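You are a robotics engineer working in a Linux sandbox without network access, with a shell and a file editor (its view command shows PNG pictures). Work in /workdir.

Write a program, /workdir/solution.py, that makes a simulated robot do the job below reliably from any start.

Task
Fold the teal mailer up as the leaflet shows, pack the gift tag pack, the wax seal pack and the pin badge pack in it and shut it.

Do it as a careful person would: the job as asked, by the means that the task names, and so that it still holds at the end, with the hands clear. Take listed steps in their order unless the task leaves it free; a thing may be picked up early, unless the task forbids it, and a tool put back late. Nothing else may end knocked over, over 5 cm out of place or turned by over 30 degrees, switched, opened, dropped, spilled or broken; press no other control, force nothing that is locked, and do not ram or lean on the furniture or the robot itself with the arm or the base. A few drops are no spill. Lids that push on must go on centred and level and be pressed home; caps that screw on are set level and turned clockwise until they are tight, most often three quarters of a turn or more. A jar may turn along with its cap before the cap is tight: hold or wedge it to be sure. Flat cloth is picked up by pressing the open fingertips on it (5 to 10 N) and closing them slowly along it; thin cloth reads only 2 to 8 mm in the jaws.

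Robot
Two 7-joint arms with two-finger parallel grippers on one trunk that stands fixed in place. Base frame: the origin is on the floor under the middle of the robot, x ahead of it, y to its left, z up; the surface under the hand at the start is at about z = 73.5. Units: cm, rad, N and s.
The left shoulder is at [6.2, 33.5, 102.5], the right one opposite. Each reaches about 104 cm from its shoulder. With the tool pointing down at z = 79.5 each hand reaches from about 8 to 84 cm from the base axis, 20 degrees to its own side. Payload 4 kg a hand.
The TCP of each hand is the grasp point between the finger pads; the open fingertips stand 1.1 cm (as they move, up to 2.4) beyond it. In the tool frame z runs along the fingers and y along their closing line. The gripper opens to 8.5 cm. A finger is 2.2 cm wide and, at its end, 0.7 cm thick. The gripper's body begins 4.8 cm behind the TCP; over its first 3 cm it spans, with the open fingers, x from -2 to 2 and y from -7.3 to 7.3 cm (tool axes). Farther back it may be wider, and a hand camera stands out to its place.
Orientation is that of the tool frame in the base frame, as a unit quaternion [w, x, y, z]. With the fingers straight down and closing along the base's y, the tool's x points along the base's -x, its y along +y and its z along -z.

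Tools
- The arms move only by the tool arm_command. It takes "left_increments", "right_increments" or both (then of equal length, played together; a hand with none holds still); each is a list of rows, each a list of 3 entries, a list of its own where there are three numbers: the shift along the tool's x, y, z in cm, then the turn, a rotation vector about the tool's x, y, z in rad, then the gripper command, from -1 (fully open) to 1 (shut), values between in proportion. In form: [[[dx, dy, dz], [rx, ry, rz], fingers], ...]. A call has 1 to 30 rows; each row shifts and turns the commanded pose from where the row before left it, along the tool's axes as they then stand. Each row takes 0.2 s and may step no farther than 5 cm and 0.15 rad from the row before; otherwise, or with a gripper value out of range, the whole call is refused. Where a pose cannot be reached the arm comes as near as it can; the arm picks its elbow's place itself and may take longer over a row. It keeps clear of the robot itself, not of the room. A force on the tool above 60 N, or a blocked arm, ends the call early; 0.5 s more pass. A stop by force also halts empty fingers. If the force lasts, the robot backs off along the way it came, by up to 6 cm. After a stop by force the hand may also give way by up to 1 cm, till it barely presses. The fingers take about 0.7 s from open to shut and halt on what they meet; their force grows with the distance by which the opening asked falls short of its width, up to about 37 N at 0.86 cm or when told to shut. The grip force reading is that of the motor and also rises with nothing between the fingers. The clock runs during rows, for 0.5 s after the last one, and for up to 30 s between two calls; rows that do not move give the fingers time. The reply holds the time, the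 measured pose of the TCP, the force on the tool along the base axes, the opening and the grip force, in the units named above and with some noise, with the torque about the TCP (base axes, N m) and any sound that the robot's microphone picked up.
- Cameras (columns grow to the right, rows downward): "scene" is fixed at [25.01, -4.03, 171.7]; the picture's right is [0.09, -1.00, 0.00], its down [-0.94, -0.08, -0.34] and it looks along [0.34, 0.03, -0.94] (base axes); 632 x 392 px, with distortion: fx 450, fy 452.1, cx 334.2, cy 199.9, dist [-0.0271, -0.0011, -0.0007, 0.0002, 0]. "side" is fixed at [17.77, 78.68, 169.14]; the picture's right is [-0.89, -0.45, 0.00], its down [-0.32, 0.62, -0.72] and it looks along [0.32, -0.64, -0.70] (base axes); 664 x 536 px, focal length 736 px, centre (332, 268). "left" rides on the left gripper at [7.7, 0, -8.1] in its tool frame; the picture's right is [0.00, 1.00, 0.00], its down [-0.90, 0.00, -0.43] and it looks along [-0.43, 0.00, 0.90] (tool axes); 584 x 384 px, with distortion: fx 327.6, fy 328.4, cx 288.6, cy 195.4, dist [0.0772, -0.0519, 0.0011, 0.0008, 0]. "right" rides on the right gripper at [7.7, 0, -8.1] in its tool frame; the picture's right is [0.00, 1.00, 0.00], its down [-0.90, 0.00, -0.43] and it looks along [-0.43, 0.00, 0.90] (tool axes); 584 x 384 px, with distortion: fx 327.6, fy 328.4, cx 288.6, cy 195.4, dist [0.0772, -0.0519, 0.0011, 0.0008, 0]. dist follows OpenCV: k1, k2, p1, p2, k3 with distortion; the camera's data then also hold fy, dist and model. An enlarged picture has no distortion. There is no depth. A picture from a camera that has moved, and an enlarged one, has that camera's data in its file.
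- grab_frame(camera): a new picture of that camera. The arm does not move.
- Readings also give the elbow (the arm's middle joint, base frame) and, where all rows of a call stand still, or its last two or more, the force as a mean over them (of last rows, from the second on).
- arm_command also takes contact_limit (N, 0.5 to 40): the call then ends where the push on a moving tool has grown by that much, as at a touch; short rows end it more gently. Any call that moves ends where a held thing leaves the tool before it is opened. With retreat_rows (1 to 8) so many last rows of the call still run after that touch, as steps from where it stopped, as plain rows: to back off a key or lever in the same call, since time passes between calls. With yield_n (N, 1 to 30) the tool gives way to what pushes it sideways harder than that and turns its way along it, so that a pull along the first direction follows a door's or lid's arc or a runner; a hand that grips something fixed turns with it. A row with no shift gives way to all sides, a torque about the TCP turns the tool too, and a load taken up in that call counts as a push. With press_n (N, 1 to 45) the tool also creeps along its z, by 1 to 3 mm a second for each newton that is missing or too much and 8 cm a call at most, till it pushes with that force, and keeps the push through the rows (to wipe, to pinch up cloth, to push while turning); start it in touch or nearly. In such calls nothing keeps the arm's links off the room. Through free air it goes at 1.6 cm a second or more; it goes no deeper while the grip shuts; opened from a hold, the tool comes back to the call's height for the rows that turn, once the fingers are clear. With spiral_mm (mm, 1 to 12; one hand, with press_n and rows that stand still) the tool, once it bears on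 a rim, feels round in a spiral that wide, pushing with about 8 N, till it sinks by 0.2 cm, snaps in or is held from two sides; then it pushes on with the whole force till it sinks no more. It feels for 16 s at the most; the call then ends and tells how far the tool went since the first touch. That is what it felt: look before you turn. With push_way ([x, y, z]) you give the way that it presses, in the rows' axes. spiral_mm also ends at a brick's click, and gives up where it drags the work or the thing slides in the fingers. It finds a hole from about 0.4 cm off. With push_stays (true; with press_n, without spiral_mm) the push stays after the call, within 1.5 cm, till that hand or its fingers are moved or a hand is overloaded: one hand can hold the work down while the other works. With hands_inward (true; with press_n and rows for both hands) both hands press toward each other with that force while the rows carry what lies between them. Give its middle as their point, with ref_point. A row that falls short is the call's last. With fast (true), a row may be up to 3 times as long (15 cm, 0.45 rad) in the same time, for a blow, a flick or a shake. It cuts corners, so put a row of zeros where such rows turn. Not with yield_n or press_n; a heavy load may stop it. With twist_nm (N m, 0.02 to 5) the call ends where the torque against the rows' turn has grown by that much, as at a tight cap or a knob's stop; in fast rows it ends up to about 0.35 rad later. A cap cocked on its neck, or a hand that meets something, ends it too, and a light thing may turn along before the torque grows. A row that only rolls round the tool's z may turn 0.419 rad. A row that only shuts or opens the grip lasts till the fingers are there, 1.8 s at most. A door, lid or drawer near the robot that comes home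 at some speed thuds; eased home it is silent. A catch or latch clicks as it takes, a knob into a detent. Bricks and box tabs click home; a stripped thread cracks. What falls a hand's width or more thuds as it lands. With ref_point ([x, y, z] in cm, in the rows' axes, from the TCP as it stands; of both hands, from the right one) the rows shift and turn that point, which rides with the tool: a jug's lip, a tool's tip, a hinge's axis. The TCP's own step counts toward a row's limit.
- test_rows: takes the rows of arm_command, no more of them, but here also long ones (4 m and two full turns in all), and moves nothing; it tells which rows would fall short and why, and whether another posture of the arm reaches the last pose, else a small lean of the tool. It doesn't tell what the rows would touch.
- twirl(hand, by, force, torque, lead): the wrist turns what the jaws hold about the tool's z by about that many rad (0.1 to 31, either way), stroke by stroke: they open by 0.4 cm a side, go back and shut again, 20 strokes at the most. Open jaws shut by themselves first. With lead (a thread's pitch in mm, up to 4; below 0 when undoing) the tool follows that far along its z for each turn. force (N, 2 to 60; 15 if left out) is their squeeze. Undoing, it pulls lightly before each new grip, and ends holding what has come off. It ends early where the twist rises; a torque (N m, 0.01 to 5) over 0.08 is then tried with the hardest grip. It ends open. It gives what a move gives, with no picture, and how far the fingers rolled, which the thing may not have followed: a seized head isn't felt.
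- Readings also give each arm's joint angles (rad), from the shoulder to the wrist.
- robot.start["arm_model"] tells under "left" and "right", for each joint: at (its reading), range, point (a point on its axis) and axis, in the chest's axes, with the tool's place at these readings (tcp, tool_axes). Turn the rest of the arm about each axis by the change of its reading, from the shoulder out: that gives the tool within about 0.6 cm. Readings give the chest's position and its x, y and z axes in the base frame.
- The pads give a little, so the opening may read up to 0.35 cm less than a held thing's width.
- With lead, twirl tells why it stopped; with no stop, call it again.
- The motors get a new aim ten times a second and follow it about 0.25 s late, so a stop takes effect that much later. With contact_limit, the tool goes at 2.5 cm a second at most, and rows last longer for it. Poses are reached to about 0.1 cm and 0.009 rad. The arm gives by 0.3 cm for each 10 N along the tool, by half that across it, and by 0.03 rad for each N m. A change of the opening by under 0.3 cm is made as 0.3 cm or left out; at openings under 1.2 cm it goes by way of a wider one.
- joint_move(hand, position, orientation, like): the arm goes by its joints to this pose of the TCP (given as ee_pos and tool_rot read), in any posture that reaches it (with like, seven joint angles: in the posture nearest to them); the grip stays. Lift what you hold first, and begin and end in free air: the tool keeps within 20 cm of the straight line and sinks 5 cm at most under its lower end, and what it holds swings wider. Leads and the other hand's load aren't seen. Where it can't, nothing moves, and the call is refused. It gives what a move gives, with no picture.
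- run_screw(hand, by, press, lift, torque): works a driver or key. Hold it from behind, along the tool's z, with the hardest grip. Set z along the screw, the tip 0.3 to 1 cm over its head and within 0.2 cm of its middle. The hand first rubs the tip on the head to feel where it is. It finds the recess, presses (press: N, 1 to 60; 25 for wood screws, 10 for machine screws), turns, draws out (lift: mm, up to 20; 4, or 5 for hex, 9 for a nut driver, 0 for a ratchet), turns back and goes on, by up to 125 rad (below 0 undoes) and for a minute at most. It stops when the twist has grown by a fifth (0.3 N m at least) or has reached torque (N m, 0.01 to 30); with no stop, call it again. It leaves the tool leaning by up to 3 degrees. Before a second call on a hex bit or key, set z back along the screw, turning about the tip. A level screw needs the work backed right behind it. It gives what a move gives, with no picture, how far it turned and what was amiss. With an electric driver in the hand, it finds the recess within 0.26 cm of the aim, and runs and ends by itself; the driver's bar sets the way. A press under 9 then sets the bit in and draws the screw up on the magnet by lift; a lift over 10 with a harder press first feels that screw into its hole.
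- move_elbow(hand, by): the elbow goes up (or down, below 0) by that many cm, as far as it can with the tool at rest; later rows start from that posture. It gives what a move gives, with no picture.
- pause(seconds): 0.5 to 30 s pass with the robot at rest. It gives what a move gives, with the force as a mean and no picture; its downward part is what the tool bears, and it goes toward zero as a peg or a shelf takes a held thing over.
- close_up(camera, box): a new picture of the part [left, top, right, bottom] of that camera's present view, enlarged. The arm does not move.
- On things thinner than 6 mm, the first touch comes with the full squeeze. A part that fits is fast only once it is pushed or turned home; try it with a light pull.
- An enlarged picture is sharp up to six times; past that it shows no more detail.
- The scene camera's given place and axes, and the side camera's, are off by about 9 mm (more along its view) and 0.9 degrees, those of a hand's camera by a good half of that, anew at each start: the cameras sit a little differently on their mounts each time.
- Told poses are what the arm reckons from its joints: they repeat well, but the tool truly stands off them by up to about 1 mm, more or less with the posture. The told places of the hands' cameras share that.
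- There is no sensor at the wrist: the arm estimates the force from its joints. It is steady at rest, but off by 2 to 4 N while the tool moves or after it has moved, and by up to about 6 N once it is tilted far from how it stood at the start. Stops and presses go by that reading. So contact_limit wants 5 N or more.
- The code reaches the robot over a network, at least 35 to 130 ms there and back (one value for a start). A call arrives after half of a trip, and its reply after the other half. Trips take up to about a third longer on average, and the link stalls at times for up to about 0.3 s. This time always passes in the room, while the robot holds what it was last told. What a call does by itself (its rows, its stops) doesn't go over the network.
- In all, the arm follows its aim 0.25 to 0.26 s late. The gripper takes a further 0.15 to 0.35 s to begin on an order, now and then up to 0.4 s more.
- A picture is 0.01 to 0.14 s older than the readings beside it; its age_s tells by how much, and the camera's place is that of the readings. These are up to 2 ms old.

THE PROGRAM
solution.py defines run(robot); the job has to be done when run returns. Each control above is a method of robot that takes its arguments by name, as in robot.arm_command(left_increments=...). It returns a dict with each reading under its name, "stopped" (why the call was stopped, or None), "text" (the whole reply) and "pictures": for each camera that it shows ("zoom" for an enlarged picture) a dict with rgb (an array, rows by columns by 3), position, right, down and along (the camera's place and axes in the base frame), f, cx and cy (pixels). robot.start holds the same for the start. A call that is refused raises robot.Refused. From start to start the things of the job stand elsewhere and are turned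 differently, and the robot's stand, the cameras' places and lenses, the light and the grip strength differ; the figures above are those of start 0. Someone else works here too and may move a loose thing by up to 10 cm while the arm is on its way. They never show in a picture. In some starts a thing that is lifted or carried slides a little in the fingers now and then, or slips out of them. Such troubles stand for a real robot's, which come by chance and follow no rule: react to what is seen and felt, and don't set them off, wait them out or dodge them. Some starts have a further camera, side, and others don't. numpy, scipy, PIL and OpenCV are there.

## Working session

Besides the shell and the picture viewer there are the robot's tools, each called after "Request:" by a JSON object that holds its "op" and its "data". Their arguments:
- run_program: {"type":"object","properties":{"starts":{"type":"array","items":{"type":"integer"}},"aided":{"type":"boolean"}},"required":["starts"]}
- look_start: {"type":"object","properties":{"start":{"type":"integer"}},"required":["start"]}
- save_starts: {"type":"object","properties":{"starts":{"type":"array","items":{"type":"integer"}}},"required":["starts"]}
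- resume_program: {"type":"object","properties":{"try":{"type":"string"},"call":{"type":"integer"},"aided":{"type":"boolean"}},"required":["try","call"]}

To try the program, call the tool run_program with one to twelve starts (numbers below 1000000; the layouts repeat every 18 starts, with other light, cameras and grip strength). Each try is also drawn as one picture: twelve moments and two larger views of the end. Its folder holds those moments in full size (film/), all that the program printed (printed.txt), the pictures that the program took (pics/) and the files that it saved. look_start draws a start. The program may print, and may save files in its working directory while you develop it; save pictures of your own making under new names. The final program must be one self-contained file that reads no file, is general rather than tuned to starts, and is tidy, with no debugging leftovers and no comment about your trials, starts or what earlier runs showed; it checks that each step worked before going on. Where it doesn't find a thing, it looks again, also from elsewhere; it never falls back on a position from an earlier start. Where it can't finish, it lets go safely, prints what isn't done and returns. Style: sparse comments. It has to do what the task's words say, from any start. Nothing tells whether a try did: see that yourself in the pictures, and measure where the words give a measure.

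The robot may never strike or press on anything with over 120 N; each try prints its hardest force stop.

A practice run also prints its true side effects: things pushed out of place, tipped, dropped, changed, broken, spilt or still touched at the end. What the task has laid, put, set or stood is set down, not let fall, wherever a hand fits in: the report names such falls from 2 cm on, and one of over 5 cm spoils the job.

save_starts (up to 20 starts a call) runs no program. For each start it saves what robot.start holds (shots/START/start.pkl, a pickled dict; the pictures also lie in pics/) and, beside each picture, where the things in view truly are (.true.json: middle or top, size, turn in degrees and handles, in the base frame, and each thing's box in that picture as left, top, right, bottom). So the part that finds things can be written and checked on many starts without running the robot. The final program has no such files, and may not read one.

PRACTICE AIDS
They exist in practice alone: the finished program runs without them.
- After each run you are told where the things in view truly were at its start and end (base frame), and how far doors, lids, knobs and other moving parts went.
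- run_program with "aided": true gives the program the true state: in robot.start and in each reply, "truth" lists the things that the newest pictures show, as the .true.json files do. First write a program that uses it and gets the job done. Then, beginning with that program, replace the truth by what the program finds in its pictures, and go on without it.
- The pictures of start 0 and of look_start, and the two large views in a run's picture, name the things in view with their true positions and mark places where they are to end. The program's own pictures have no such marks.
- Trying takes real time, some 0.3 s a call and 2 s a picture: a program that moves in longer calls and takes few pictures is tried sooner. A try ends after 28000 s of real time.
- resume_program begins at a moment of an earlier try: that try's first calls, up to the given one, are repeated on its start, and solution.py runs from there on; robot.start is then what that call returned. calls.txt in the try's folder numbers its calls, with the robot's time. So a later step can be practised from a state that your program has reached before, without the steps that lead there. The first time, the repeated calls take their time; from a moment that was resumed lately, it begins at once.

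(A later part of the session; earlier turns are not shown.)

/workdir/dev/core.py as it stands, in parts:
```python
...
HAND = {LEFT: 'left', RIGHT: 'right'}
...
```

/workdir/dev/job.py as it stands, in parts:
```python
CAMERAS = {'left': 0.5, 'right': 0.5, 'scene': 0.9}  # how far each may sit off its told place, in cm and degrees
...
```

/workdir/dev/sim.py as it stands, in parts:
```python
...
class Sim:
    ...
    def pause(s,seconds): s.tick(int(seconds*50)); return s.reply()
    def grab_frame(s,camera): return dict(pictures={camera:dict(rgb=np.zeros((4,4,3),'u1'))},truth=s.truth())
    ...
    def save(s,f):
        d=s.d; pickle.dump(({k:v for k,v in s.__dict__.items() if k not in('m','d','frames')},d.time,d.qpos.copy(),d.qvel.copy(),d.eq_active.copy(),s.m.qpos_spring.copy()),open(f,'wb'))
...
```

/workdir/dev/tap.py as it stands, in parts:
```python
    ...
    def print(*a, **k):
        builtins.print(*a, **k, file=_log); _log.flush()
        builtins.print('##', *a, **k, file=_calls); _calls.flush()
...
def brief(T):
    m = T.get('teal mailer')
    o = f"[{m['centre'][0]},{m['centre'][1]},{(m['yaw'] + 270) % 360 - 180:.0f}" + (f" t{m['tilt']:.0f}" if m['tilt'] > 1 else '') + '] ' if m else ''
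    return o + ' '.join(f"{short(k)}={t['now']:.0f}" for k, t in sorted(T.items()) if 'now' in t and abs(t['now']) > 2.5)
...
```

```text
truly, at the end (base frame, cm): teal mailer middle [50.3, -0.9, 73.6], turned -92.0 degrees; gift tag pack middle [50.8, -0.7, 74.6], turned -3.0 degrees; teal mailer inside top [50.7, -0.9, 73.8], turned -92.0 degrees; wax seal pack middle [50.7, -1.1, 76.2], turned 179.0 degrees; pin badge pack middle [51.0, -1.0, 77.8], turned -2.0 degrees; teal mailer left wall top middle [50.6, 8.1, 80.0], turned to 80.7 degrees (shut 90.0, open 0.0); teal mailer right wall top middle [50.0, -9.9, 80.0], turned to 80.5 degrees (shut 90.0, open 0.0); teal mailer left outer wall middle [50.6, 8.4, 76.8], turned to 89.6 degrees (shut 90.0, open 0.0); teal mailer right outer wall middle [50.0, -10.2, 76.8], turned to 89.6 degrees (shut 90.0, open 0.0); teal mailer right front ear middle [46.7, -9.8, 76.7], turned to 89.5 degrees (shut 90.0, open 0.0); teal mailer left inner wall middle [50.6, 7.7, 77.0], turned to 98.6 degrees (shut 90.0, open 0.0); teal mailer left lid wing middle [50.6, 7.2, 77.4], turned to 91.2 degrees (shut 90.0, open 0.0); teal mailer left front ear middle [47.3, 8.2, 76.7], turned to 89.5 degrees (shut 90.0, open 0.0); teal mailer right inner wall middle [50.0, -9.5, 77.0], turned to 98.7 degrees (shut 90.0, open 0.0); teal mailer right lid wing middle [50.1, -8.9, 77.4], turned to 93.7 degrees (shut 90.0, open 0.0); teal mailer left back ear middle [53.8, 8.0, 76.6], turned to 89.5 degrees (shut 90.0, open 0.0)
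truly, parts that move: teal mailer left front ear turns from 90 (shut) to 0 (open) degrees: -0 at the start, -40.7 to 171.5 on the way, 89.5 at the end; teal mailer left wall top turns from 90 (shut) to 0 (open) degrees: 0 at the start, 0 to 99.6 on the way, 80.7 at the end; teal mailer left inner wall turns from 90 (shut) to 0 (open) degrees: 0 at the start, 0 to 111.5 on the way, 98.6 at the end; teal mailer left outer wall turns from 90 (shut) to 0 (open) degrees: -0 at the start, -11.3 to 90.4 on the way, 89.6 at the end; teal mailer left back ear turns from 90 (shut) to 0 (open) degrees: 0 at the start, -32.5 to 169.2 on the way, 89.5 at the end; teal mailer front wall turns from 90 (shut) to 0 (open) degrees: 0 at the start, 0 to 153.6 on the way, 89.3 at the end; teal mailer right inner wall turns from 90 (shut) to 0 (open) degrees: 0 at the start, 0 to 111.4 on the way, 98.7 at the end; teal mailer right wall top turns from 90 (shut) to 0 (open) degrees: 0 at the start, -0.5 to 98.3 on the way, 80.5 at the end
The mailer is folded, packed and shut.

start 69: the program ran to its end; ended at 462 s after 282 calls; force stops 0; side effects: none; picture: runs/034_start69/film.png
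truly, at the start (base frame, cm): teal mailer middle [45.5, -1.9, 73.6], turned -93.0 degrees; gift tag pack middle [47.4, 29.0, 74.3], turned 88.0 degrees; teal mailer inside top [45.9, -1.9, 73.8], turned -93.0 degrees; wax seal pack middle [75.8, -17.1, 74.3], turned -59.0 degrees; pin badge pack middle [56.3, -23.8, 74.3], turned -46.0 degrees; teal mailer left back ear middle [55.1, 9.2, 73.6], turned to 0.0 degrees (shut 90.0, open 0.0); teal mailer left wall top middle [46.4, 14.1, 73.6], turned to 0.0 degrees (shut 90.0, open 0.0); teal mailer left outer wall middle [46.2, 10.6, 73.6], turned to -0.0 degrees (shut 90.0, open 0.0); teal mailer left inner wall middle [46.6, 17.5, 73.6], turned to 0.0 degrees (shut 90.0, open 0.0); teal mailer left lid wing middle [64.1, 7.6, 73.6], turned to 0.0 degrees (shut 90.0, open 0.0); teal mailer back wall middle [54.5, -2.4, 73.6], turned to -0.0 degrees (shut 90.0, open 0.0); teal mailer left front ear middle [37.2, 10.2, 73.6], turned to -0.0 degrees (shut 90.0, open 0.0); teal mailer lid middle [63.4, -2.9, 73.6], turned to -0.0 degrees (shut 90.0, open 0.0); teal mailer front wall middle [36.5, -1.4, 73.6], turned to -0.0 degrees (shut 90.0, open 0.0); folded white t-shirt middle [52.1, -40.9, 78.7], turned -90.0 degrees; teal mailer right inner wall middle [44.3, -21.3, 73.6], turned to 0.0 degrees (shut 90.0, open 0.0)
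truly, at the end (base frame, cm): teal mailer middle [47.0, 2.0, 73.6], turned -90.0 degrees; gift tag pack middle [47.7, 2.1, 74.6], turned 0.0 degrees; teal mailer inside top [47.4, 2.0, 73.8], turned -90.0 degrees; wax seal pack middle [47.4, 1.8, 76.2], turned 0.0 degrees; pin badge pack middle [47.6, 1.9, 77.8], turned 0.0 degrees; teal mailer right wall top middle [47.0, -7.0, 80.0], turned to 81.2 degrees (shut 90.0, open 0.0); teal mailer left wall top middle [47.1, 11.0, 80.0], turned to 80.5 degrees (shut 90.0, open 0.0); teal mailer right outer wall middle [47.0, -7.3, 76.8], turned to 89.6 degrees (shut 90.0, open 0.0); teal mailer left outer wall middle [47.1, 11.4, 76.8], turned to 89.6 degrees (shut 90.0, open 0.0); teal mailer right front ear middle [43.6, -7.0, 76.7], turned to 89.5 degrees (shut 90.0, open 0.0); teal mailer right inner wall middle [47.0, -6.6, 77.0], turned to 98.0 degrees (shut 90.0, open 0.0); teal mailer left front ear middle [43.8, 11.1, 76.7], turned to 89.5 degrees (shut 90.0, open 0.0); teal mailer right lid wing middle [47.0, -6.1, 77.4], turned to 91.9 degrees (shut 90.0, open 0.0); teal mailer left inner wall middle [47.1, 10.7, 77.0], turned to 98.7 degrees (shut 90.0, open 0.0); teal mailer left lid wing middle [47.1, 10.2, 77.4], turned to 91.2 degrees (shut 90.0, open 0.0); teal mailer right back ear middle [50.2, -7.0, 76.6], turned to 89.5 degrees (shut 90.0, open 0.0)
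truly, parts that move: teal mailer left back ear turns from 90 (shut) to 0 (open) degrees: 0 at the start, -34.4 to 170.6 on the way, 89.5 at the end; teal mailer left wall top turns from 90 (shut) to 0 (open) degrees: 0 at the start, 0 to 99.4 on the way, 80.5 at the end; teal mailer left outer wall turns from 90 (shut) to 0 (open) degrees: -0 at the start, -12.7 to 90.5 on the way, 89.6 at the end; teal mailer left inner wall turns from 90 (shut) to 0 (open) degrees: 0 at the start, 0 to 111.2 on the way, 98.7 at the end; teal mailer left lid wing turns from 90 (shut) to 0 (open) degrees: 0 at the start, -0.5 to 172 on the way, 91.2 at the end; teal mailer back wall turns from 90 (shut) to 0 (open) degrees: -0 at the start, -0 to 150.8 on the way, 91.2 at the end; teal mailer left front ear turns from 90 (shut) to 0 (open) degrees: -0 at the start, -42.6 to 170.9 on the way, 89.5 at the end; teal mailer lid turns from 90 (shut) to 0 (open) degrees: -0 at the start, -5.2 to 91.1 on the way, 91.1 at the end
The mailer is folded, packed and shut.

start 71: the program ran to its end; ended at 579 s after 342 calls; force stops 0; side effects: none; picture: runs/034_start71/film.png
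truly, at the start (base frame, cm): teal mailer middle [60.8, -1.9, 73.6], turned -57.0 degrees; gift tag pack middle [66.5, 23.6, 74.3], turned 128.0 degrees; teal mailer inside top [61.2, -1.7, 73.8], turned -57.0 degrees; wax seal pack middle [53.6, -34.7, 74.3], turned -9.0 degrees; pin badge pack middle [78.0, -31.6, 74.3], turned 47.0 degrees; folded white t-shirt middle [62.1, -50.9, 78.7], turned -90.0 degrees; teal mailer left inner wall middle [50.4, 14.4, 73.6], turned to 0.0 degrees (shut 90.0, open 0.0); teal mailer left wall top middle [52.2, 11.5, 73.6], turned to 0.0 degrees (shut 90.0, open 0.0); teal mailer left outer wall middle [54.1, 8.6, 73.6], turned to -0.0 degrees (shut 90.0, open 0.0); folded white t-shirt middle [62.7, -51.5, 76.6], turned -89.0 degrees; teal mailer left back ear middle [62.1, 12.7, 73.6], turned to 0.0 degrees (shut 90.0, open 0.0); folded white t-shirt middle [63.0, -51.0, 74.5], turned -91.0 degrees; teal mailer right front ear middle [59.6, -16.5, 73.6], turned to -0.0 degrees (shut 90.0, open 0.0); teal mailer left front ear middle [47.1, 3.1, 73.6], turned to -0.0 degrees (shut 90.0, open 0.0); teal mailer left lid wing middle [70.4, 16.6, 73.6], turned to 0.0 degrees (shut 90.0, open 0.0); teal mailer right inner wall middle [71.3, -18.3, 73.6], turned to 0.0 degrees (shut 90.0, open 0.0)
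truly, at the end (base frame, cm): teal mailer middle [50.3, -2.2, 73.6], turned -67.0 degrees; gift tag pack middle [50.5, -1.8, 74.6], turned 25.0 degrees; teal mailer inside top [50.7, -2.0, 73.8], turned -67.0 degrees; wax seal pack middle [50.9, -1.9, 76.2], turned 25.0 degrees; pin badge pack middle [50.7, -2.0, 77.8], turned -155.0 degrees; teal mailer right wall top middle [53.9, -10.5, 80.0], turned to 80.4 degrees (shut 90.0, open 0.0); teal mailer left wall top middle [46.8, 6.1, 80.0], turned to 80.9 degrees (shut 90.0, open 0.0); teal mailer left outer wall middle [46.7, 6.4, 76.8], turned to 89.6 degrees (shut 90.0, open 0.0); teal mailer right outer wall middle [54.0, -10.8, 76.8], turned to 89.6 degrees (shut 90.0, open 0.0); teal mailer right front ear middle [50.8, -11.8, 76.7], turned to 89.5 degrees (shut 90.0, open 0.0); teal mailer right inner wall middle [53.7, -10.1, 77.0], turned to 98.8 degrees (shut 90.0, open 0.0); teal mailer left inner wall middle [46.9, 5.8, 77.0], turned to 98.4 degrees (shut 90.0, open 0.0); teal mailer left front ear middle [43.7, 4.8, 76.7], turned to 89.5 degrees (shut 90.0, open 0.0); teal mailer left lid wing middle [47.2, 5.4, 77.4], turned to 91.1 degrees (shut 90.0, open 0.0); teal mailer right lid wing middle [53.5, -9.5, 77.4], turned to 95.3 degrees (shut 90.0, open 0.0); teal mailer left back ear middle [49.7, 7.4, 76.6], turned to 89.5 degrees (shut 90.0, open 0.0)
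truly, parts that move: teal mailer left inner wall turns from 90 (shut) to 0 (open) degrees: 0 at the start, 0 to 107.8 on the way, 98.4 at the end; teal mailer left wall top turns from 90 (shut) to 0 (open) degrees: 0 at the start, 0 to 98.7 on the way, 80.9 at the end; teal mailer left outer wall turns from 90 (shut) to 0 (open) degrees: -0 at the start, -9.4 to 90.4 on the way, 89.6 at the end; teal mailer left back ear turns from 90 (shut) to 0 (open) degrees: 0 at the start, -28.3 to 167.2 on the way, 89.5 at the end; teal mailer right front ear turns from 90 (shut) to 0 (open) degrees: -0 at the start, -37.6 to 172 on the way, 89.5 at the end; teal mailer left front ear turns from 90 (shut) to 0 (open) degrees: -0 at the start, -37.5 to 172 on the way, 89.5 at the end; teal mailer left lid wing turns from 90 (shut) to 0 (open) degrees: 0 at the start, -0.4 to 172 on the way, 91.1 at the end; teal mailer right inner wall turns from 90 (shut) to 0 (open) degrees: 0 at the start, 0 to 110 on the way, 98.8 at the end
Trouble: the gift tag pack does not go in
Trouble: a flap of the lid is not folded
The mailer is folded, packed and shut.

start 88: the program ran to its end; ended at 511 s after 337 calls; force stops 0; side effects: none; picture: runs/034_start88/film.png
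truly, at the start (base frame, cm): teal mailer middle [60.3, 3.7, 73.6], turned -105.0 degrees; gift tag pack middle [52.2, 28.1, 74.3], turned -34.0 degrees; teal mailer inside top [60.7, 3.6, 73.8], turned -105.0 degrees; wax seal pack middle [58.0, -24.5, 74.3], turned -32.0 degrees; pin badge pack middle [66.9, -24.5, 74.3], turned 88.0 degrees; teal mailer left front ear middle [54.7, 17.2, 73.6], turned to -0.0 degrees (shut 90.0, open 0.0); teal mailer front wall middle [51.6, 6.0, 73.6], turned to 0.0 degrees (shut 90.0, open 0.0); teal mailer right inner wall middle [55.4, -15.1, 73.6], turned to 0.0 degrees (shut 90.0, open 0.0); teal mailer left outer wall middle [63.5, 15.8, 73.6], turned to -0.0 degrees (shut 90.0, open 0.0); teal mailer left wall top middle [64.4, 19.1, 73.6], turned to 0.0 degrees (shut 90.0, open 0.0); teal mailer right wall top middle [56.3, -11.8, 73.6], turned to 0.0 degrees (shut 90.0, open 0.0); folded white t-shirt middle [62.1, -45.9, 78.7], turned -90.0 degrees; teal mailer left inner wall middle [65.3, 22.4, 73.6], turned to 0.0 degrees (shut 90.0, open 0.0); teal mailer right outer wall middle [57.1, -8.4, 73.6], turned to -0.0 degrees (shut 90.0, open 0.0); folded white t-shirt middle [62.7, -46.5, 76.6], turned -89.0 degrees; teal mailer left back ear middle [71.9, 12.6, 73.6], turned to 0.0 degrees (shut 90.0, open 0.0)
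truly, at the end (base frame, cm): teal mailer middle [52.8, 3.1, 73.6], turned -93.0 degrees; gift tag pack middle [53.0, 3.3, 74.6], turned -3.0 degrees; teal mailer inside top [53.2, 3.1, 73.8], turned -93.0 degrees; wax seal pack middle [53.2, 2.9, 76.2], turned -2.0 degrees; pin badge pack middle [53.3, 3.0, 77.8], turned 177.0 degrees; teal mailer right wall top middle [52.2, -5.9, 80.0], turned to 80.9 degrees (shut 90.0, open 0.0); teal mailer left wall top middle [53.3, 12.1, 80.0], turned to 80.4 degrees (shut 90.0, open 0.0); teal mailer right outer wall middle [52.2, -6.2, 76.8], turned to 89.6 degrees (shut 90.0, open 0.0); teal mailer left outer wall middle [53.3, 12.5, 76.8], turned to 89.6 degrees (shut 90.0, open 0.0); teal mailer right front ear middle [48.9, -5.7, 76.7], turned to 89.5 degrees (shut 90.0, open 0.0); teal mailer right inner wall middle [52.3, -5.5, 77.0], turned to 98.4 degrees (shut 90.0, open 0.0); teal mailer left front ear middle [50.0, 12.3, 76.7], turned to 89.5 degrees (shut 90.0, open 0.0); teal mailer left inner wall middle [53.3, 11.8, 77.0], turned to 98.8 degrees (shut 90.0, open 0.0); teal mailer left lid wing middle [53.3, 11.3, 77.4], turned to 91.3 degrees (shut 90.0, open 0.0); teal mailer right lid wing middle [52.4, -4.9, 77.4], turned to 93.7 degrees (shut 90.0, open 0.0); teal mailer right back ear middle [55.5, -6.1, 76.6], turned to 89.5 degrees (shut 90.0, open 0.0)
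truly, parts that move: teal mailer left front ear turns from 90 (shut) to 0 (open) degrees: -0 at the start, -41.5 to 172 on the way, 89.5 at the end; teal mailer front wall turns from 90 (shut) to 0 (open) degrees: 0 at the start, 0 to 153.4 on the way, 89.3 at the end; teal mailer right inner wall turns from 90 (shut) to 0 (open) degrees: 0 at the start, 0 to 111.3 on the way, 98.4 at the end; teal mailer left outer wall turns from 90 (shut) to 0 (open) degrees: -0 at the start, -11.8 to 90.4 on the way, 89.6 at the end; teal mailer left wall top turns from 90 (shut) to 0 (open) degrees: 0 at the start, 0 to 99.6 on the way, 80.4 at the end; teal mailer right wall top turns from 90 (shut) to 0 (open) degrees: 0 at the start, -0.6 to 98.6 on the way, 80.9 at the end; teal mailer left inner wall turns from 90 (shut) to 0 (open) degrees: 0 at the start, 0 to 112.9 on the way, 98.8 at the end; teal mailer right outer wall turns from 90 (shut) to 0 (open) degrees: -0 at the start, -0.1 to 90.8 on the way, 89.6 at the end
Trouble: no hold of the pack
Trouble: stopped in row 8 (left hand): the held thing left the tool; the commanded pose is now the measured one
The mailer is folded, packed and shut.

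start 85: the program ran to its end; ended at 521 s after 344 calls; force stops 0; side effects: none; picture: runs/034_start85/film.png
truly, at the start (base frame, cm): teal mailer middle [60.4, 0.7, 73.6], turned -80.0 degrees; gift tag pack middle [55.2, 29.5, 74.3], turned 107.0 degrees; teal mailer inside top [60.8, 0.8, 73.8], turned -80.0 degrees; wax seal pack middle [53.8, -25.8, 74.3], turned 43.0 degrees; pin badge pack middle [83.3, -14.3, 74.3], turned 178.0 degrees; teal mailer right front ear middle [53.5, -12.3, 73.6], turned to -0.0 degrees (shut 90.0, open 0.0); teal mailer right inner wall middle [63.6, -18.5, 73.6], turned to 0.0 degrees (shut 90.0, open 0.0); teal mailer right wall top middle [63.0, -15.1, 73.6], turned to 0.0 degrees (shut 90.0, open 0.0); folded white t-shirt middle [62.1, -45.9, 78.7], turned -90.0 degrees; teal mailer left inner wall middle [57.1, 19.8, 73.6], turned to 0.0 degrees (shut 90.0, open 0.0); teal mailer right outer wall middle [62.5, -11.6, 73.6], turned to -0.0 degrees (shut 90.0, open 0.0); teal mailer left wall top middle [57.7, 16.4, 73.6], turned to 0.0 degrees (shut 90.0, open 0.0); teal mailer left front ear middle [49.6, 10.7, 73.6], turned to -0.0 degrees (shut 90.0, open 0.0); folded white t-shirt middle [62.7, -46.5, 76.6], turned -89.0 degrees; teal mailer left outer wall middle [58.3, 13.0, 73.6], turned to -0.0 degrees (shut 90.0, open 0.0); folded white t-shirt middle [63.0, -46.1, 74.5], turned -91.0 degrees
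truly, at the end (base frame, cm): teal mailer middle [52.9, -0.2, 73.6], turned -91.0 degrees; gift tag pack middle [53.6, 0.0, 74.6], turned -2.0 degrees; teal mailer inside top [53.3, -0.2, 73.8], turned -91.0 degrees; wax seal pack middle [53.6, -0.1, 76.2], turned 178.0 degrees; pin badge pack middle [53.6, -0.2, 77.8], turned 178.0 degrees; teal mailer left wall top middle [53.2, 8.9, 80.0], turned to 80.3 degrees (shut 90.0, open 0.0); teal mailer right wall top middle [52.7, -9.2, 80.0], turned to 80.3 degrees (shut 90.0, open 0.0); teal mailer left outer wall middle [53.2, 9.2, 76.8], turned to 89.6 degrees (shut 90.0, open 0.0); teal mailer right outer wall middle [52.7, -9.5, 76.8], turned to 89.6 degrees (shut 90.0, open 0.0); teal mailer left front ear middle [49.9, 8.9, 76.7], turned to 89.5 degrees (shut 90.0, open 0.0); teal mailer left inner wall middle [53.2, 8.5, 77.0], turned to 98.9 degrees (shut 90.0, open 0.0); teal mailer right inner wall middle [52.7, -8.8, 77.0], turned to 99.0 degrees (shut 90.0, open 0.0); teal mailer right lid wing middle [52.8, -8.3, 77.4], turned to 91.6 degrees (shut 90.0, open 0.0); teal mailer left lid wing middle [53.2, 7.9, 77.4], turned to 93.6 degrees (shut 90.0, open 0.0); teal mailer left back ear middle [56.4, 8.8, 76.6], turned to 89.5 degrees (shut 90.0, open 0.0); teal mailer lid middle [53.0, -0.2, 79.7], turned to 91.2 degrees (shut 90.0, open 0.0)
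truly, parts that move: teal mailer right front ear turns from 90 (shut) to 0 (open) degrees: -0 at the start, -42.1 to 172 on the way, 89.5 at the end; teal mailer right inner wall turns from 90 (shut) to 0 (open) degrees: 0 at the start, 0 to 112.1 on the way, 99 at the end; teal mailer right wall top turns from 90 (shut) to 0 (open) degrees: 0 at the start, -0.6 to 99.3 on the way, 80.3 at the end; teal mailer left inner wall turns from 90 (shut) to 0 (open) degrees: 0 at the start, 0 to 102.8 on the way, 98.9 at the end; teal mailer right outer wall turns from 90 (shut) to 0 (open) degrees: -0 at the start, -0.1 to 90.9 on the way, 89.6 at the end; teal mailer left wall top turns from 90 (shut) to 0 (open) degrees: 0 at the start, 0 to 98.3 on the way, 80.3 at the end; teal mailer left front ear turns from 90 (shut) to 0 (open) degrees: -0 at the start, -42.1 to 172 on the way, 89.5 at the end; teal mailer left outer wall turns from 90 (shut) to 0 (open) degrees: -0 at the start, -11 to 90.4 on the way, 89.6 at the end
Trouble: no hold of the pack
The mailer is folded, packed and shut.
```

```bash
cd /workdir; ./R 034; cat > dev/ends.py <<'E'
import sys, glob
from PIL import Image, ImageDraw
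ds=sorted(glob.glob(f'/workdir/runs/{sys.argv[1]}_start*'))
n=(len(ds)+1)//2
W=Image.new('RGB',(300*n,225*4))
for i,d in enumerate(ds):
    fs=sorted(glob.glob(d+'/pics/*_right.png'))
    for j,f in enumerate((fs[-2],fs[-1])):
        im=Image.open(f).convert('RGB').crop((140,10,440,235))
        ImageDraw.Draw(im).text((4,4),d.split('start')[-1],fill=(255,0,0))
        W.paste(im,(300*(i%n),225*(2*(i//n)+j)))
W.save('/workdir/v/ends.png')
E
python3 dev/ends.py 034
```

```text
## runs/034_start58: The mailer is folded, packed and shut.;
## runs/034_start60: The mailer is folded, packed and shut.;
## runs/034_start62: Trouble: no hold of the pack;The mailer is folded, packed and shut.;
## runs/034_start63: Trouble: no hold of the pack;The mailer is folded, packed and shut.;
## runs/034_start64: The mailer is folded, packed and shut.;
## runs/034_start65: The mailer is folded, packed and shut.;
## runs/034_start69: The mailer is folded, packed and shut.;
## runs/034_start71: Trouble: the gift tag pack does not go in;Trouble: a flap of the lid is not folded;The mailer is folded, packed and shut.;
## runs/034_start85: Trouble: no hold of the pack;The mailer is folded, packed and shut.;
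## runs/034_start88: Trouble: no hold of the pack;Trouble: stopped in row 8 (left hand): the held thing left the tool; the commanded pose is now the measured on;The mailer is folded, packed and shut.;grep: runs/034_start58/log.txt: No such file or directory
grep: runs/034_start60/log.txt: No such file or directory
grep: runs/034_start62/log.txt: No such file or directory
grep: runs/034_start63/log.txt: No such file or directory
grep: runs/034_start64/log.txt: No such file or directory
grep: runs/034_start65/log.txt: No such file or directory
grep: runs/034_start69/log.txt: No such file or directory
grep: runs/034_start71/log.txt: No such file or directory
grep: runs/034_start85/log.txt: No such file or directory
grep: runs/034_start88/log.txt: No such file or directory
```

View /workdir/v/ends.png

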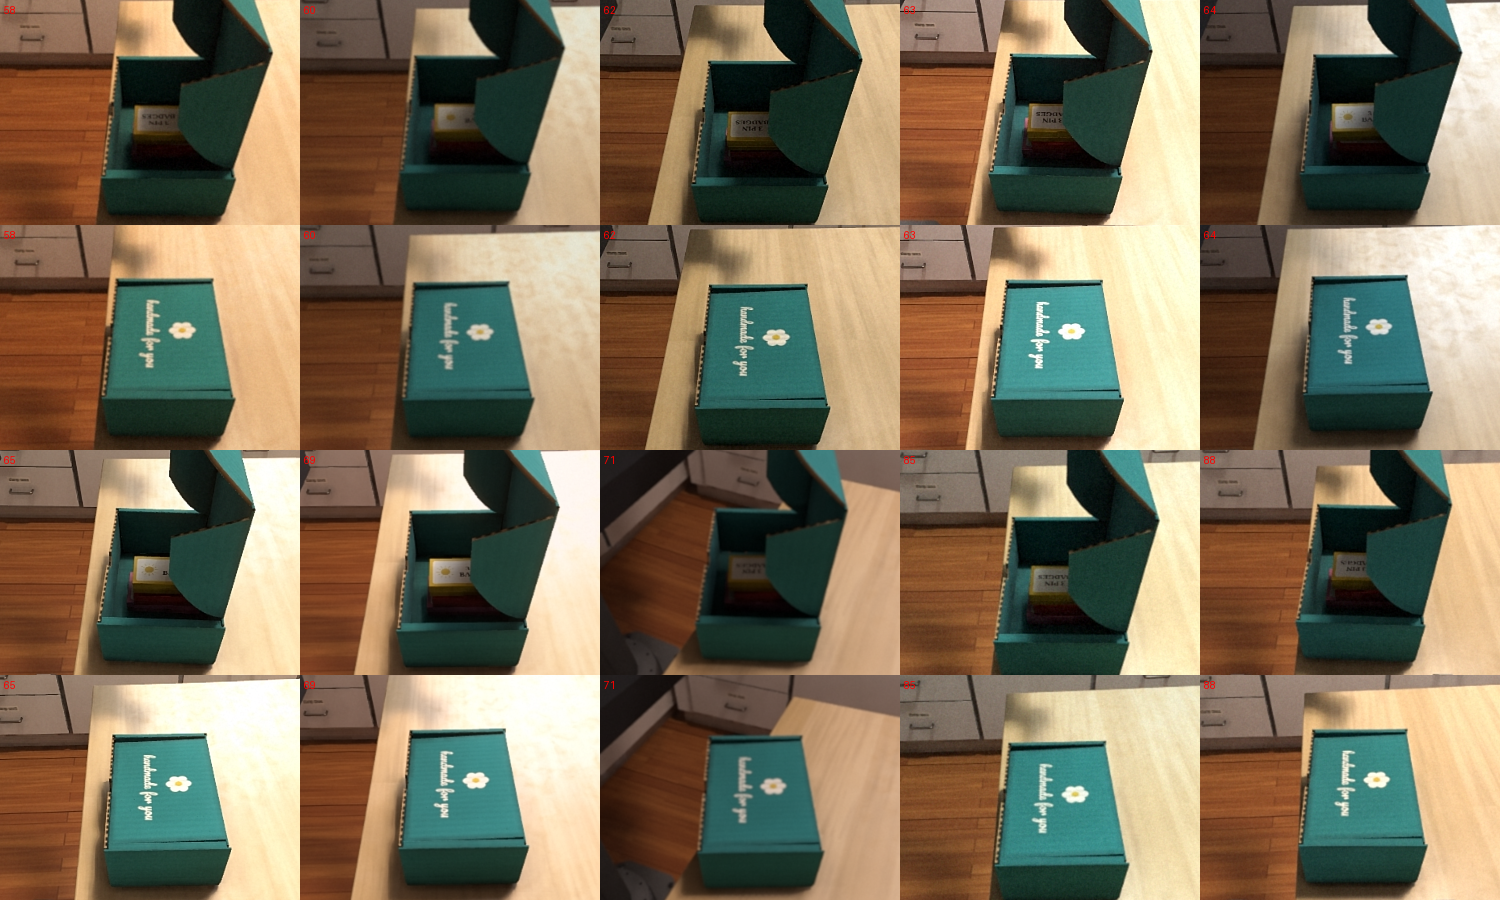

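```bash
cd /workdir; ls runs/034_start71/pics/*_left.png | xargs -n1 basename | tr '\n' ' '; echo; awk '$1>=195' runs/034_start71/calls.txt | awk '{printf "%s:%s:%s ", $1,$2,substr($4,1,3)}'; cat runs/034_start71/printed.txt
```

```text
000_left.png 005_left.png 011_left.png 028_left.png 040_left.png 051_left.png 067_left.png 082_left.png 093_left.png 107_left.png 115_left.png 123_left.png 136_left.png 143_left.png 158_left.png 185_left.png 196_left.png 220_left.png 225_left.png 231_left.png 246_left.png 250_left.png 255_left.png 261_left.png 270_left.png 281_left.png 290_left.png 301_left.png 310_left.png 327_left.png 335_left.png 352_left.png 369_left.png 
195:331.8:gra 196:331.9:gra 197:335.6:arm 198:336.7:pau 199:336.8:gra 200:338.8:arm 201:341.2:arm 202:343.1:arm 203:347.4:arm 204:348.5:pau 205:348.6:gra 206:348.7:gra 207:348.8:gra 208:351.3:arm 209:353.0:arm 210:355.8:arm 211:360.0:arm 212:361.4:arm 213:363.3:arm 214:366.5:arm 215:369.4:arm 216:371.6:arm 217:373.5:arm 218:374.6:pau 219:374.7:gra 220:374.8:gra 221:374.9:gra 222:376.1:pau 223:376.2:gra 224:376.3:gra 225:376.4:gra 226:380.6:arm 227:381.7:pau 228:381.8:gra 229:383.3:arm 230:384.9:arm 231:386.8:arm 232:391.0:arm 233:392.1:pau 234:392.2:gra 235:392.3:gra 236:392.4:gra 237:395.7:arm 238:398.9:arm 239:400.7:arm 240:403.9:arm 241:408.1:arm 242:409.2:pau 243:409.2:gra 244:409.4:gra 245:409.5:gra 246:413.6:arm 247:414.7:pau 248:414.8:gra 249:416.1:arm 250:418.4:arm 251:419.8:arm 252:421.4:arm 253:422.5:pau 254:422.6:gra 255:422.7:gra 256:422.8:gra 257:425.4:arm 258:428.0:arm 259:429.8:arm 260:432.5:arm 261:436.7:arm 262:437.8:pau 263:437.9:gra 264:438.0:gra 265:438.1:gra 266:441.4:arm 267:442.5:pau 268:442.6:gra 269:443.9:arm 270:445.5:arm 271:447.4:arm 272:451.7:arm 273:452.8:pau 274:452.9:gra 275:453.0:gra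 276:453.1:gra 277:456.4:arm 278:458.4:arm 279:460.4:arm 280:463.1:arm 281:467.3:arm 282:468.4:pau 283:468.5:gra 284:468.6:gra 285:468.7:gra 286:470.5:arm 287:473.9:arm 288:475.2:arm 289:478.6:arm 290:480.4:arm 291:482.9:arm 292:485.3:arm 293:488.0:arm 294:493.1:arm 295:496.1:arm 296:500.1:arm 297:503.0:arm 298:504.1:pau 299:504.2:gra 300:504.3:gra 301:504.4:gra 302:508.5:arm 303:509.8:arm 304:512.7:arm 305:514.7:arm 306:515.8:pau 307:515.9:gra 308:516.0:gra 309:516.1:gra 310:518.3:arm 311:521.1:arm 312:522.5:arm 313:526.0:arm 314:527.8:arm 315:530.2:arm 316:532.0:arm 317:535.4:arm 318:540.1:arm 319:542.4:arm 320:546.4:arm 321:549.4:arm 322:550.5:pau 323:550.6:gra 324:550.7:gra 325:550.8:gra 326:555.1:arm 327:557.9:arm 328:559.2:arm 329:560.9:arm 330:562.1:arm 331:563.3:arm 332:564.5:arm 333:566.2:arm 334:567.8:arm 335:570.0:arm 336:571.8:arm 337:572.6:arm 338:577.7:arm 339:578.8:pau 340:578.9:gra 341:579.0:gra 342:579.1:gra Trouble: the gift tag pack does not go in
Trouble: a flap of the lid is not folded
The mailer is folded, packed and shut.
```

```bash
cd /workdir; python3 - <<'E'
from PIL import Image, ImageDraw
import glob
d='runs/034_start71/pics/'
ns=[196,220,225,231,246,250,255,261,310,327,335,352]
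W=Image.new('RGB',(330*6,240*4))
for i,n in enumerate(ns):
    for j,(cam,k,box) in enumerate((('left',0,(130,0,460,240)),('scene',2,(150,130,480,370)))):
        try: im=Image.open(d+f'{n+k:03d}_{cam}.png').convert('RGB').crop(box)
        except Exception as e: continue
        ImageDraw.Draw(im).text((4,4),f'{n} {cam}',fill=(255,0,0))
        W.paste(im,(330*(i%6),240*(2*(i//6)+j)))
W.save('v/s71.png')
E
```

```text
(no output)
```

View /workdir/v/s71.png

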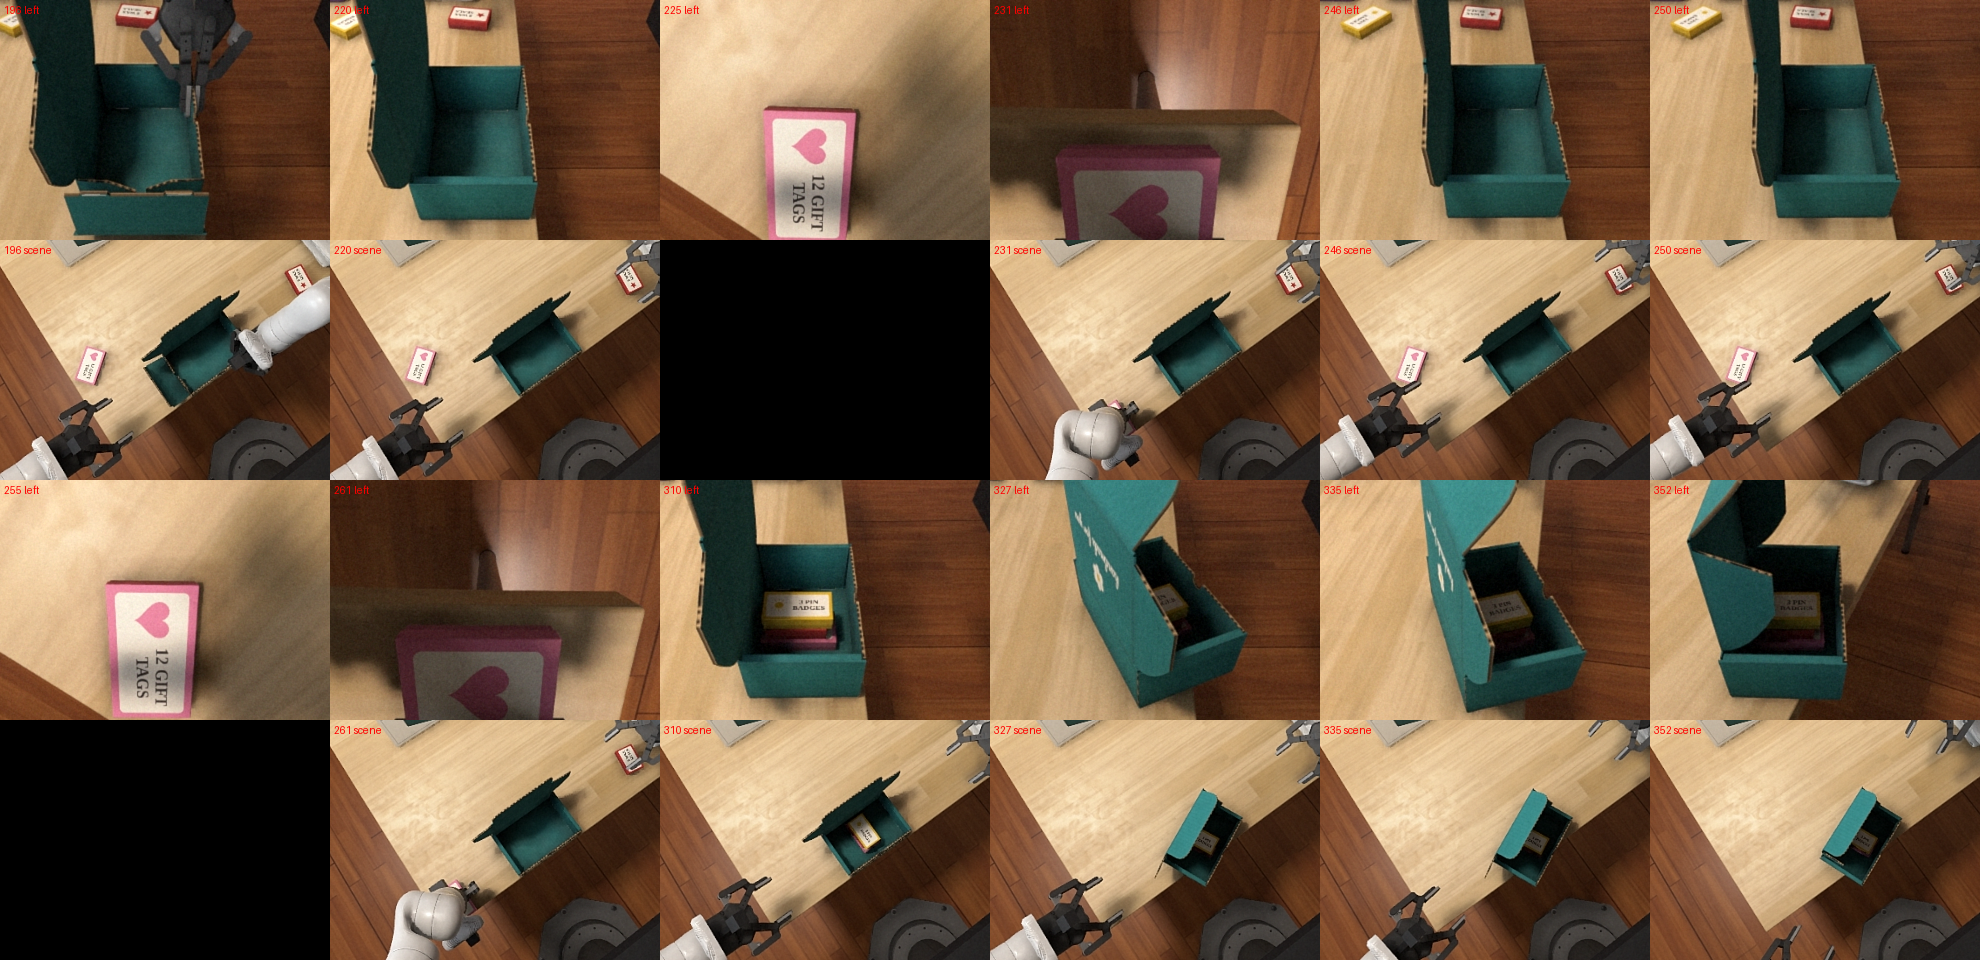

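```bash
cd /workdir
./B tap
```

```text
1418 solution.py
```

Request:
{"op": "run_program", "data": {"starts": [71], "aided": true}}

```text
start 71: the program ran to its end; ended at 485 s after 288 calls; force stops 0; side effects: none; picture: runs/035_start71/film.png
truly, at the start (base frame, cm): teal mailer middle [60.8, -1.9, 73.6], turned -57.0 degrees; gift tag pack middle [66.5, 23.6, 74.3], turned 128.0 degrees; teal mailer inside top [61.2, -1.7, 73.8], turned -57.0 degrees; wax seal pack middle [53.6, -34.7, 74.3], turned -9.0 degrees; pin badge pack middle [78.0, -31.6, 74.3], turned 47.0 degrees; folded white t-shirt middle [62.1, -50.9, 78.7], turned -90.0 degrees; teal mailer left inner wall middle [50.4, 14.4, 73.6], turned to 0.0 degrees (shut 90.0, open 0.0); teal mailer left wall top middle [52.2, 11.5, 73.6], turned to 0.0 degrees (shut 90.0, open 0.0); teal mailer left outer wall middle [54.1, 8.6, 73.6], turned to -0.0 degrees (shut 90.0, open 0.0); folded white t-shirt middle [62.7, -51.5, 76.6], turned -89.0 degrees; teal mailer left back ear middle [62.1, 12.7, 73.6], turned to 0.0 degrees (shut 90.0, open 0.0); folded white t-shirt middle [63.0, -51.0, 74.5], turned -91.0 degrees; teal mailer right front ear middle [59.6, -16.5, 73.6], turned to -0.0 degrees (shut 90.0, open 0.0); teal mailer left front ear middle [47.1, 3.1, 73.6], turned to -0.0 degrees (shut 90.0, open 0.0); teal mailer left lid wing middle [70.4, 16.6, 73.6], turned to 0.0 degrees (shut 90.0, open 0.0); teal mailer right inner wall middle [71.3, -18.3, 73.6], turned to 0.0 degrees (shut 90.0, open 0.0)
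truly, at the end (base frame, cm): teal mailer middle [53.1, -1.9, 73.6], turned -90.0 degrees; gift tag pack middle [53.3, -1.6, 74.6], turned 0.0 degrees; teal mailer inside top [53.5, -2.0, 73.8], turned -90.0 degrees; wax seal pack middle [53.8, -1.8, 76.2], turned 1.0 degrees; pin badge pack middle [53.5, -1.9, 77.8], turned -179.0 degrees; teal mailer left wall top middle [53.2, 7.1, 80.0], turned to 80.7 degrees (shut 90.0, open 0.0); teal mailer right wall top middle [53.1, -11.0, 80.0], turned to 80.4 degrees (shut 90.0, open 0.0); teal mailer left outer wall middle [53.2, 7.4, 76.8], turned to 89.6 degrees (shut 90.0, open 0.0); teal mailer right outer wall middle [53.1, -11.3, 76.8], turned to 89.6 degrees (shut 90.0, open 0.0); teal mailer left front ear middle [49.8, 7.1, 76.7], turned to 89.5 degrees (shut 90.0, open 0.0); teal mailer left inner wall middle [53.1, 6.7, 77.0], turned to 98.6 degrees (shut 90.0, open 0.0); teal mailer left lid wing middle [53.2, 6.2, 77.4], turned to 91.4 degrees (shut 90.0, open 0.0); teal mailer right front ear middle [49.8, -10.9, 76.7], turned to 89.5 degrees (shut 90.0, open 0.0); teal mailer right inner wall middle [53.1, -10.6, 77.0], turned to 98.9 degrees (shut 90.0, open 0.0); teal mailer right lid wing middle [53.1, -10.0, 77.4], turned to 92.8 degrees (shut 90.0, open 0.0); teal mailer left back ear middle [56.4, 7.0, 76.6], turned to 89.5 degrees (shut 90.0, open 0.0)
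truly, parts that move: teal mailer left inner wall turns from 90 (shut) to 0 (open) degrees: 0 at the start, 0 to 110.7 on the way, 98.6 at the end; teal mailer left wall top turns from 90 (shut) to 0 (open) degrees: 0 at the start, 0 to 99.2 on the way, 80.7 at the end; teal mailer left outer wall turns from 90 (shut) to 0 (open) degrees: -0 at the start, -9.7 to 90.4 on the way, 89.6 at the end; teal mailer left back ear turns from 90 (shut) to 0 (open) degrees: 0 at the start, -36.7 to 171.2 on the way, 89.5 at the end; teal mailer right front ear turns from 90 (shut) to 0 (open) degrees: -0 at the start, -34.6 to 172 on the way, 89.5 at the end; teal mailer left front ear turns from 90 (shut) to 0 (open) degrees: -0 at the start, -34.6 to 172 on the way, 89.5 at the end; teal mailer left lid wing turns from 90 (shut) to 0 (open) degrees: 0 at the start, -0.3 to 172 on the way, 91.4 at the end; teal mailer right inner wall turns from 90 (shut) to 0 (open) degrees: 0 at the start, 0 to 110.3 on the way, 98.9 at the end
```

```bash
cd /workdir; d=$(ls -d runs/* | tail -1); echo $d; grep -E "Trouble|^== (pack|flaps)|edge" $d/log.txt; sed -E 's/ (lbe|lfe|liw|low|lwt|rbe|rfe|riw|row|rwt|fw)=[0-9]+//g' $d/calls_full.txt | grep -E "stow|flaps|wings" | cut -c1-190 | head -40
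```

```text
runs/035_start71
edge 44.625 stretch (np.float64(-43.0), np.float64(30.75)) goal [50.5  -1.95]
== pack ('gift tag pack',) #195 t=330
== pack ('wax seal pack',) #215 t=363
== pack ('pin badge pack',) #235 t=391
== flaps  #255 t=423
#207 pack.stow t=348.7 [52.1,-2.1,0] bw=89 |l [52.6 -1.8 83.7] F[ 0 -2  0] w5.15 g8.2
#208 stow.lower t=352.8 [52.1,-2.1,0] bw=89 |l [52.7 -1.8 77.2] F[-1 -2  1] w5.15 g8.3
#209 stow.lower t=354.6 [52.1,-2.1,0] bw=89 |l [52.7 -1.8 76.5] F[-1  0  3] w5.15 g8.3
##   #209 stow.lower  stopped in row 6 (left hand): the force on the tool changed by as much as was asked; the commanded pose now lies on the row's line, as far along as the tool got / 
#210 stow.let_go t=357.5 [52.1,-2.1,0] bw=89 |l [52.6 -1.9 85.5] F[ 0 -2  0] w6.8 g0.1
#227 pack.stow t=378.8 [52.1,-2.1,0] bw=89 |r [52.8 -2.2 83.5] F[-2  0 -1] w4.77 g8.5
#228 stow.lower t=381.4 [52.1,-2.1,0] bw=89 |r [52.8 -2.3 79. ] F[0 0 0] w4.77 g8.8
#229 stow.lower t=383.4 [52.1,-2.1,0] bw=89 |r [52.8 -2.3 77.9] F[0 2 2] w4.77 g8.1
##   #229 stow.lower  stopped in row 7 (right hand): the force on the tool changed by as much as was asked; the commanded pose now lies on the row's line, as far along as the tool got / 
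#230 stow.let_go t=386.1 [52.1,-2.1,0] bw=89 |r [52.8 -2.3 85.6] F[1 1 0] w6.4 g0.1
#247 pack.stow t=410.4 [52.1,-2.1,0] bw=89 |r [52.6 -2.2 83.8] F[ 0 -1  0] w4.35 g8.0
#248 stow.lower t=412.4 [52.1,-2.1,0] bw=89 |r [52.6 -2.3 80.3] F[0 0 0] w4.35 g8.8
#249 stow.lower t=414.3 [52.1,-2.1,0] bw=89 |r [52.6 -2.3 79.4] F[1 0 1] w4.35 g8.4
##   #249 stow.lower  stopped in row 7 (right hand): the force on the tool changed by as much as was asked; the commanded pose now lies on the row's line, as far along as the tool got / 
#250 stow.let_go t=417.3 [52.1,-2.1,0] bw=89 |r [52.6 -2.2 85.6] F[ 1  1 -2] w6.0 g0.0
## == flaps  #255 t=423
#256 flaps.hold_lid t=425.2 [52.1,-2.1,0] |l [58.2 15.6 94.1] F[ 0  0 -1] w7.12 g0.0
#257 flaps.hold_lid t=428.5 [52.5,-1.9,0] bw=89 |l [58.3  6.  88.4] F[-3 -2 -1] w0.29 g18.0
#258 flaps.hold_lid t=429.9 [52.3,-2.0,0] bw=90 |l [58.2  5.9 88.3] F[ 0 -1 10] w0.32 g18.3
#259 flaps.tuck t=432.7 [52.3,-2.0,0] bw=90 |l [58.1  5.9 88.3] F[ 0 -2 10] w0.32 g17.8 |r [62.2 -8.3 96.1] F[-1 -2  3] w0.0 g18.8
#260 flaps.tuck t=434.5 [52.1,-1.9,-3] bw=91 lid=4 tf=94 |l [57.7  5.7 88.2] F[-2 -1  6] w0.48 g19.7 |r [54.5 -8.2 93.2] F[ 3  1 14] w0.0 g13.3
#261 flaps.tuck t=437.6 [52.3,-2.1,0] bw=91 tf=46 |l [58.   5.8 88.3] F[-1 -2  6] w0.32 g18.0 |r [ 55.  -24.6  95.3] F[0 1 3] w7.04 g0.1
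#262 flaps.wings t=439.8 [52.3,-2.1,0] bw=91 tf=46 |r [ 61.3 -16.1  86.8] F[0 0 4] w1.28 g0.2
#263 flaps.wings t=442.5 [52.3,-2.1,0] bw=91 rlw=147 tf=46 |r [57.1 -9.4 86.8] F[-1  0  4] w3.07 g0.2
#264 wings.free_lid t=447.4 [52.8,-1.7,1] bw=90 rlw=136 tf=46 |l [50.9 22.3 93.3] F[ 0 -2 -1] w7.07 g0.0
#265 flaps.wings t=449.8 [52.8,-1.6,1] rlw=135 tf=46 |l [61.3 11.9 86.8] F[-1  0  0] w1.28 g0.1
#266 flaps.wings t=453.8 [52.5,-1.8,1] llw=172 rlw=140 tf=46 |l [58.   5.2 86.8] F[-1  0 -2] w0.83 g15.6 |r [57.2 -9.4 86.8] F[-1  0  4] w3.12 g0.9
#267 flaps.wings t=456.8 [52.7,-2.0,0] llw=92 rlw=93 |l [51.  22.2 93.3] F[-1 -1 -4] w6.85 g0.0 |r [ 51.  -26.6  93.2] F[0 0 2] w7.01 g0.1
```

```bash
cd /workdir; cat > dev/t_peek.py <<'E'

def run(robot):
    R = Tap(robot); r = robot.start
    print(brief(R.fresh), *(f"|{h} {r[h + '_ee_pos']} F{r[h + '_force']} w{r[h + '_width']} g{r[h + '_gripper_force']}" for h in HAND.values()), r['text'][:300])
    R.pause(seconds=0.5)
    for c in CAMERAS: R.grab_frame(camera=c)
    print(brief(R.fresh))
E
./B tap t_peek
```

```text
1425 solution.py
```

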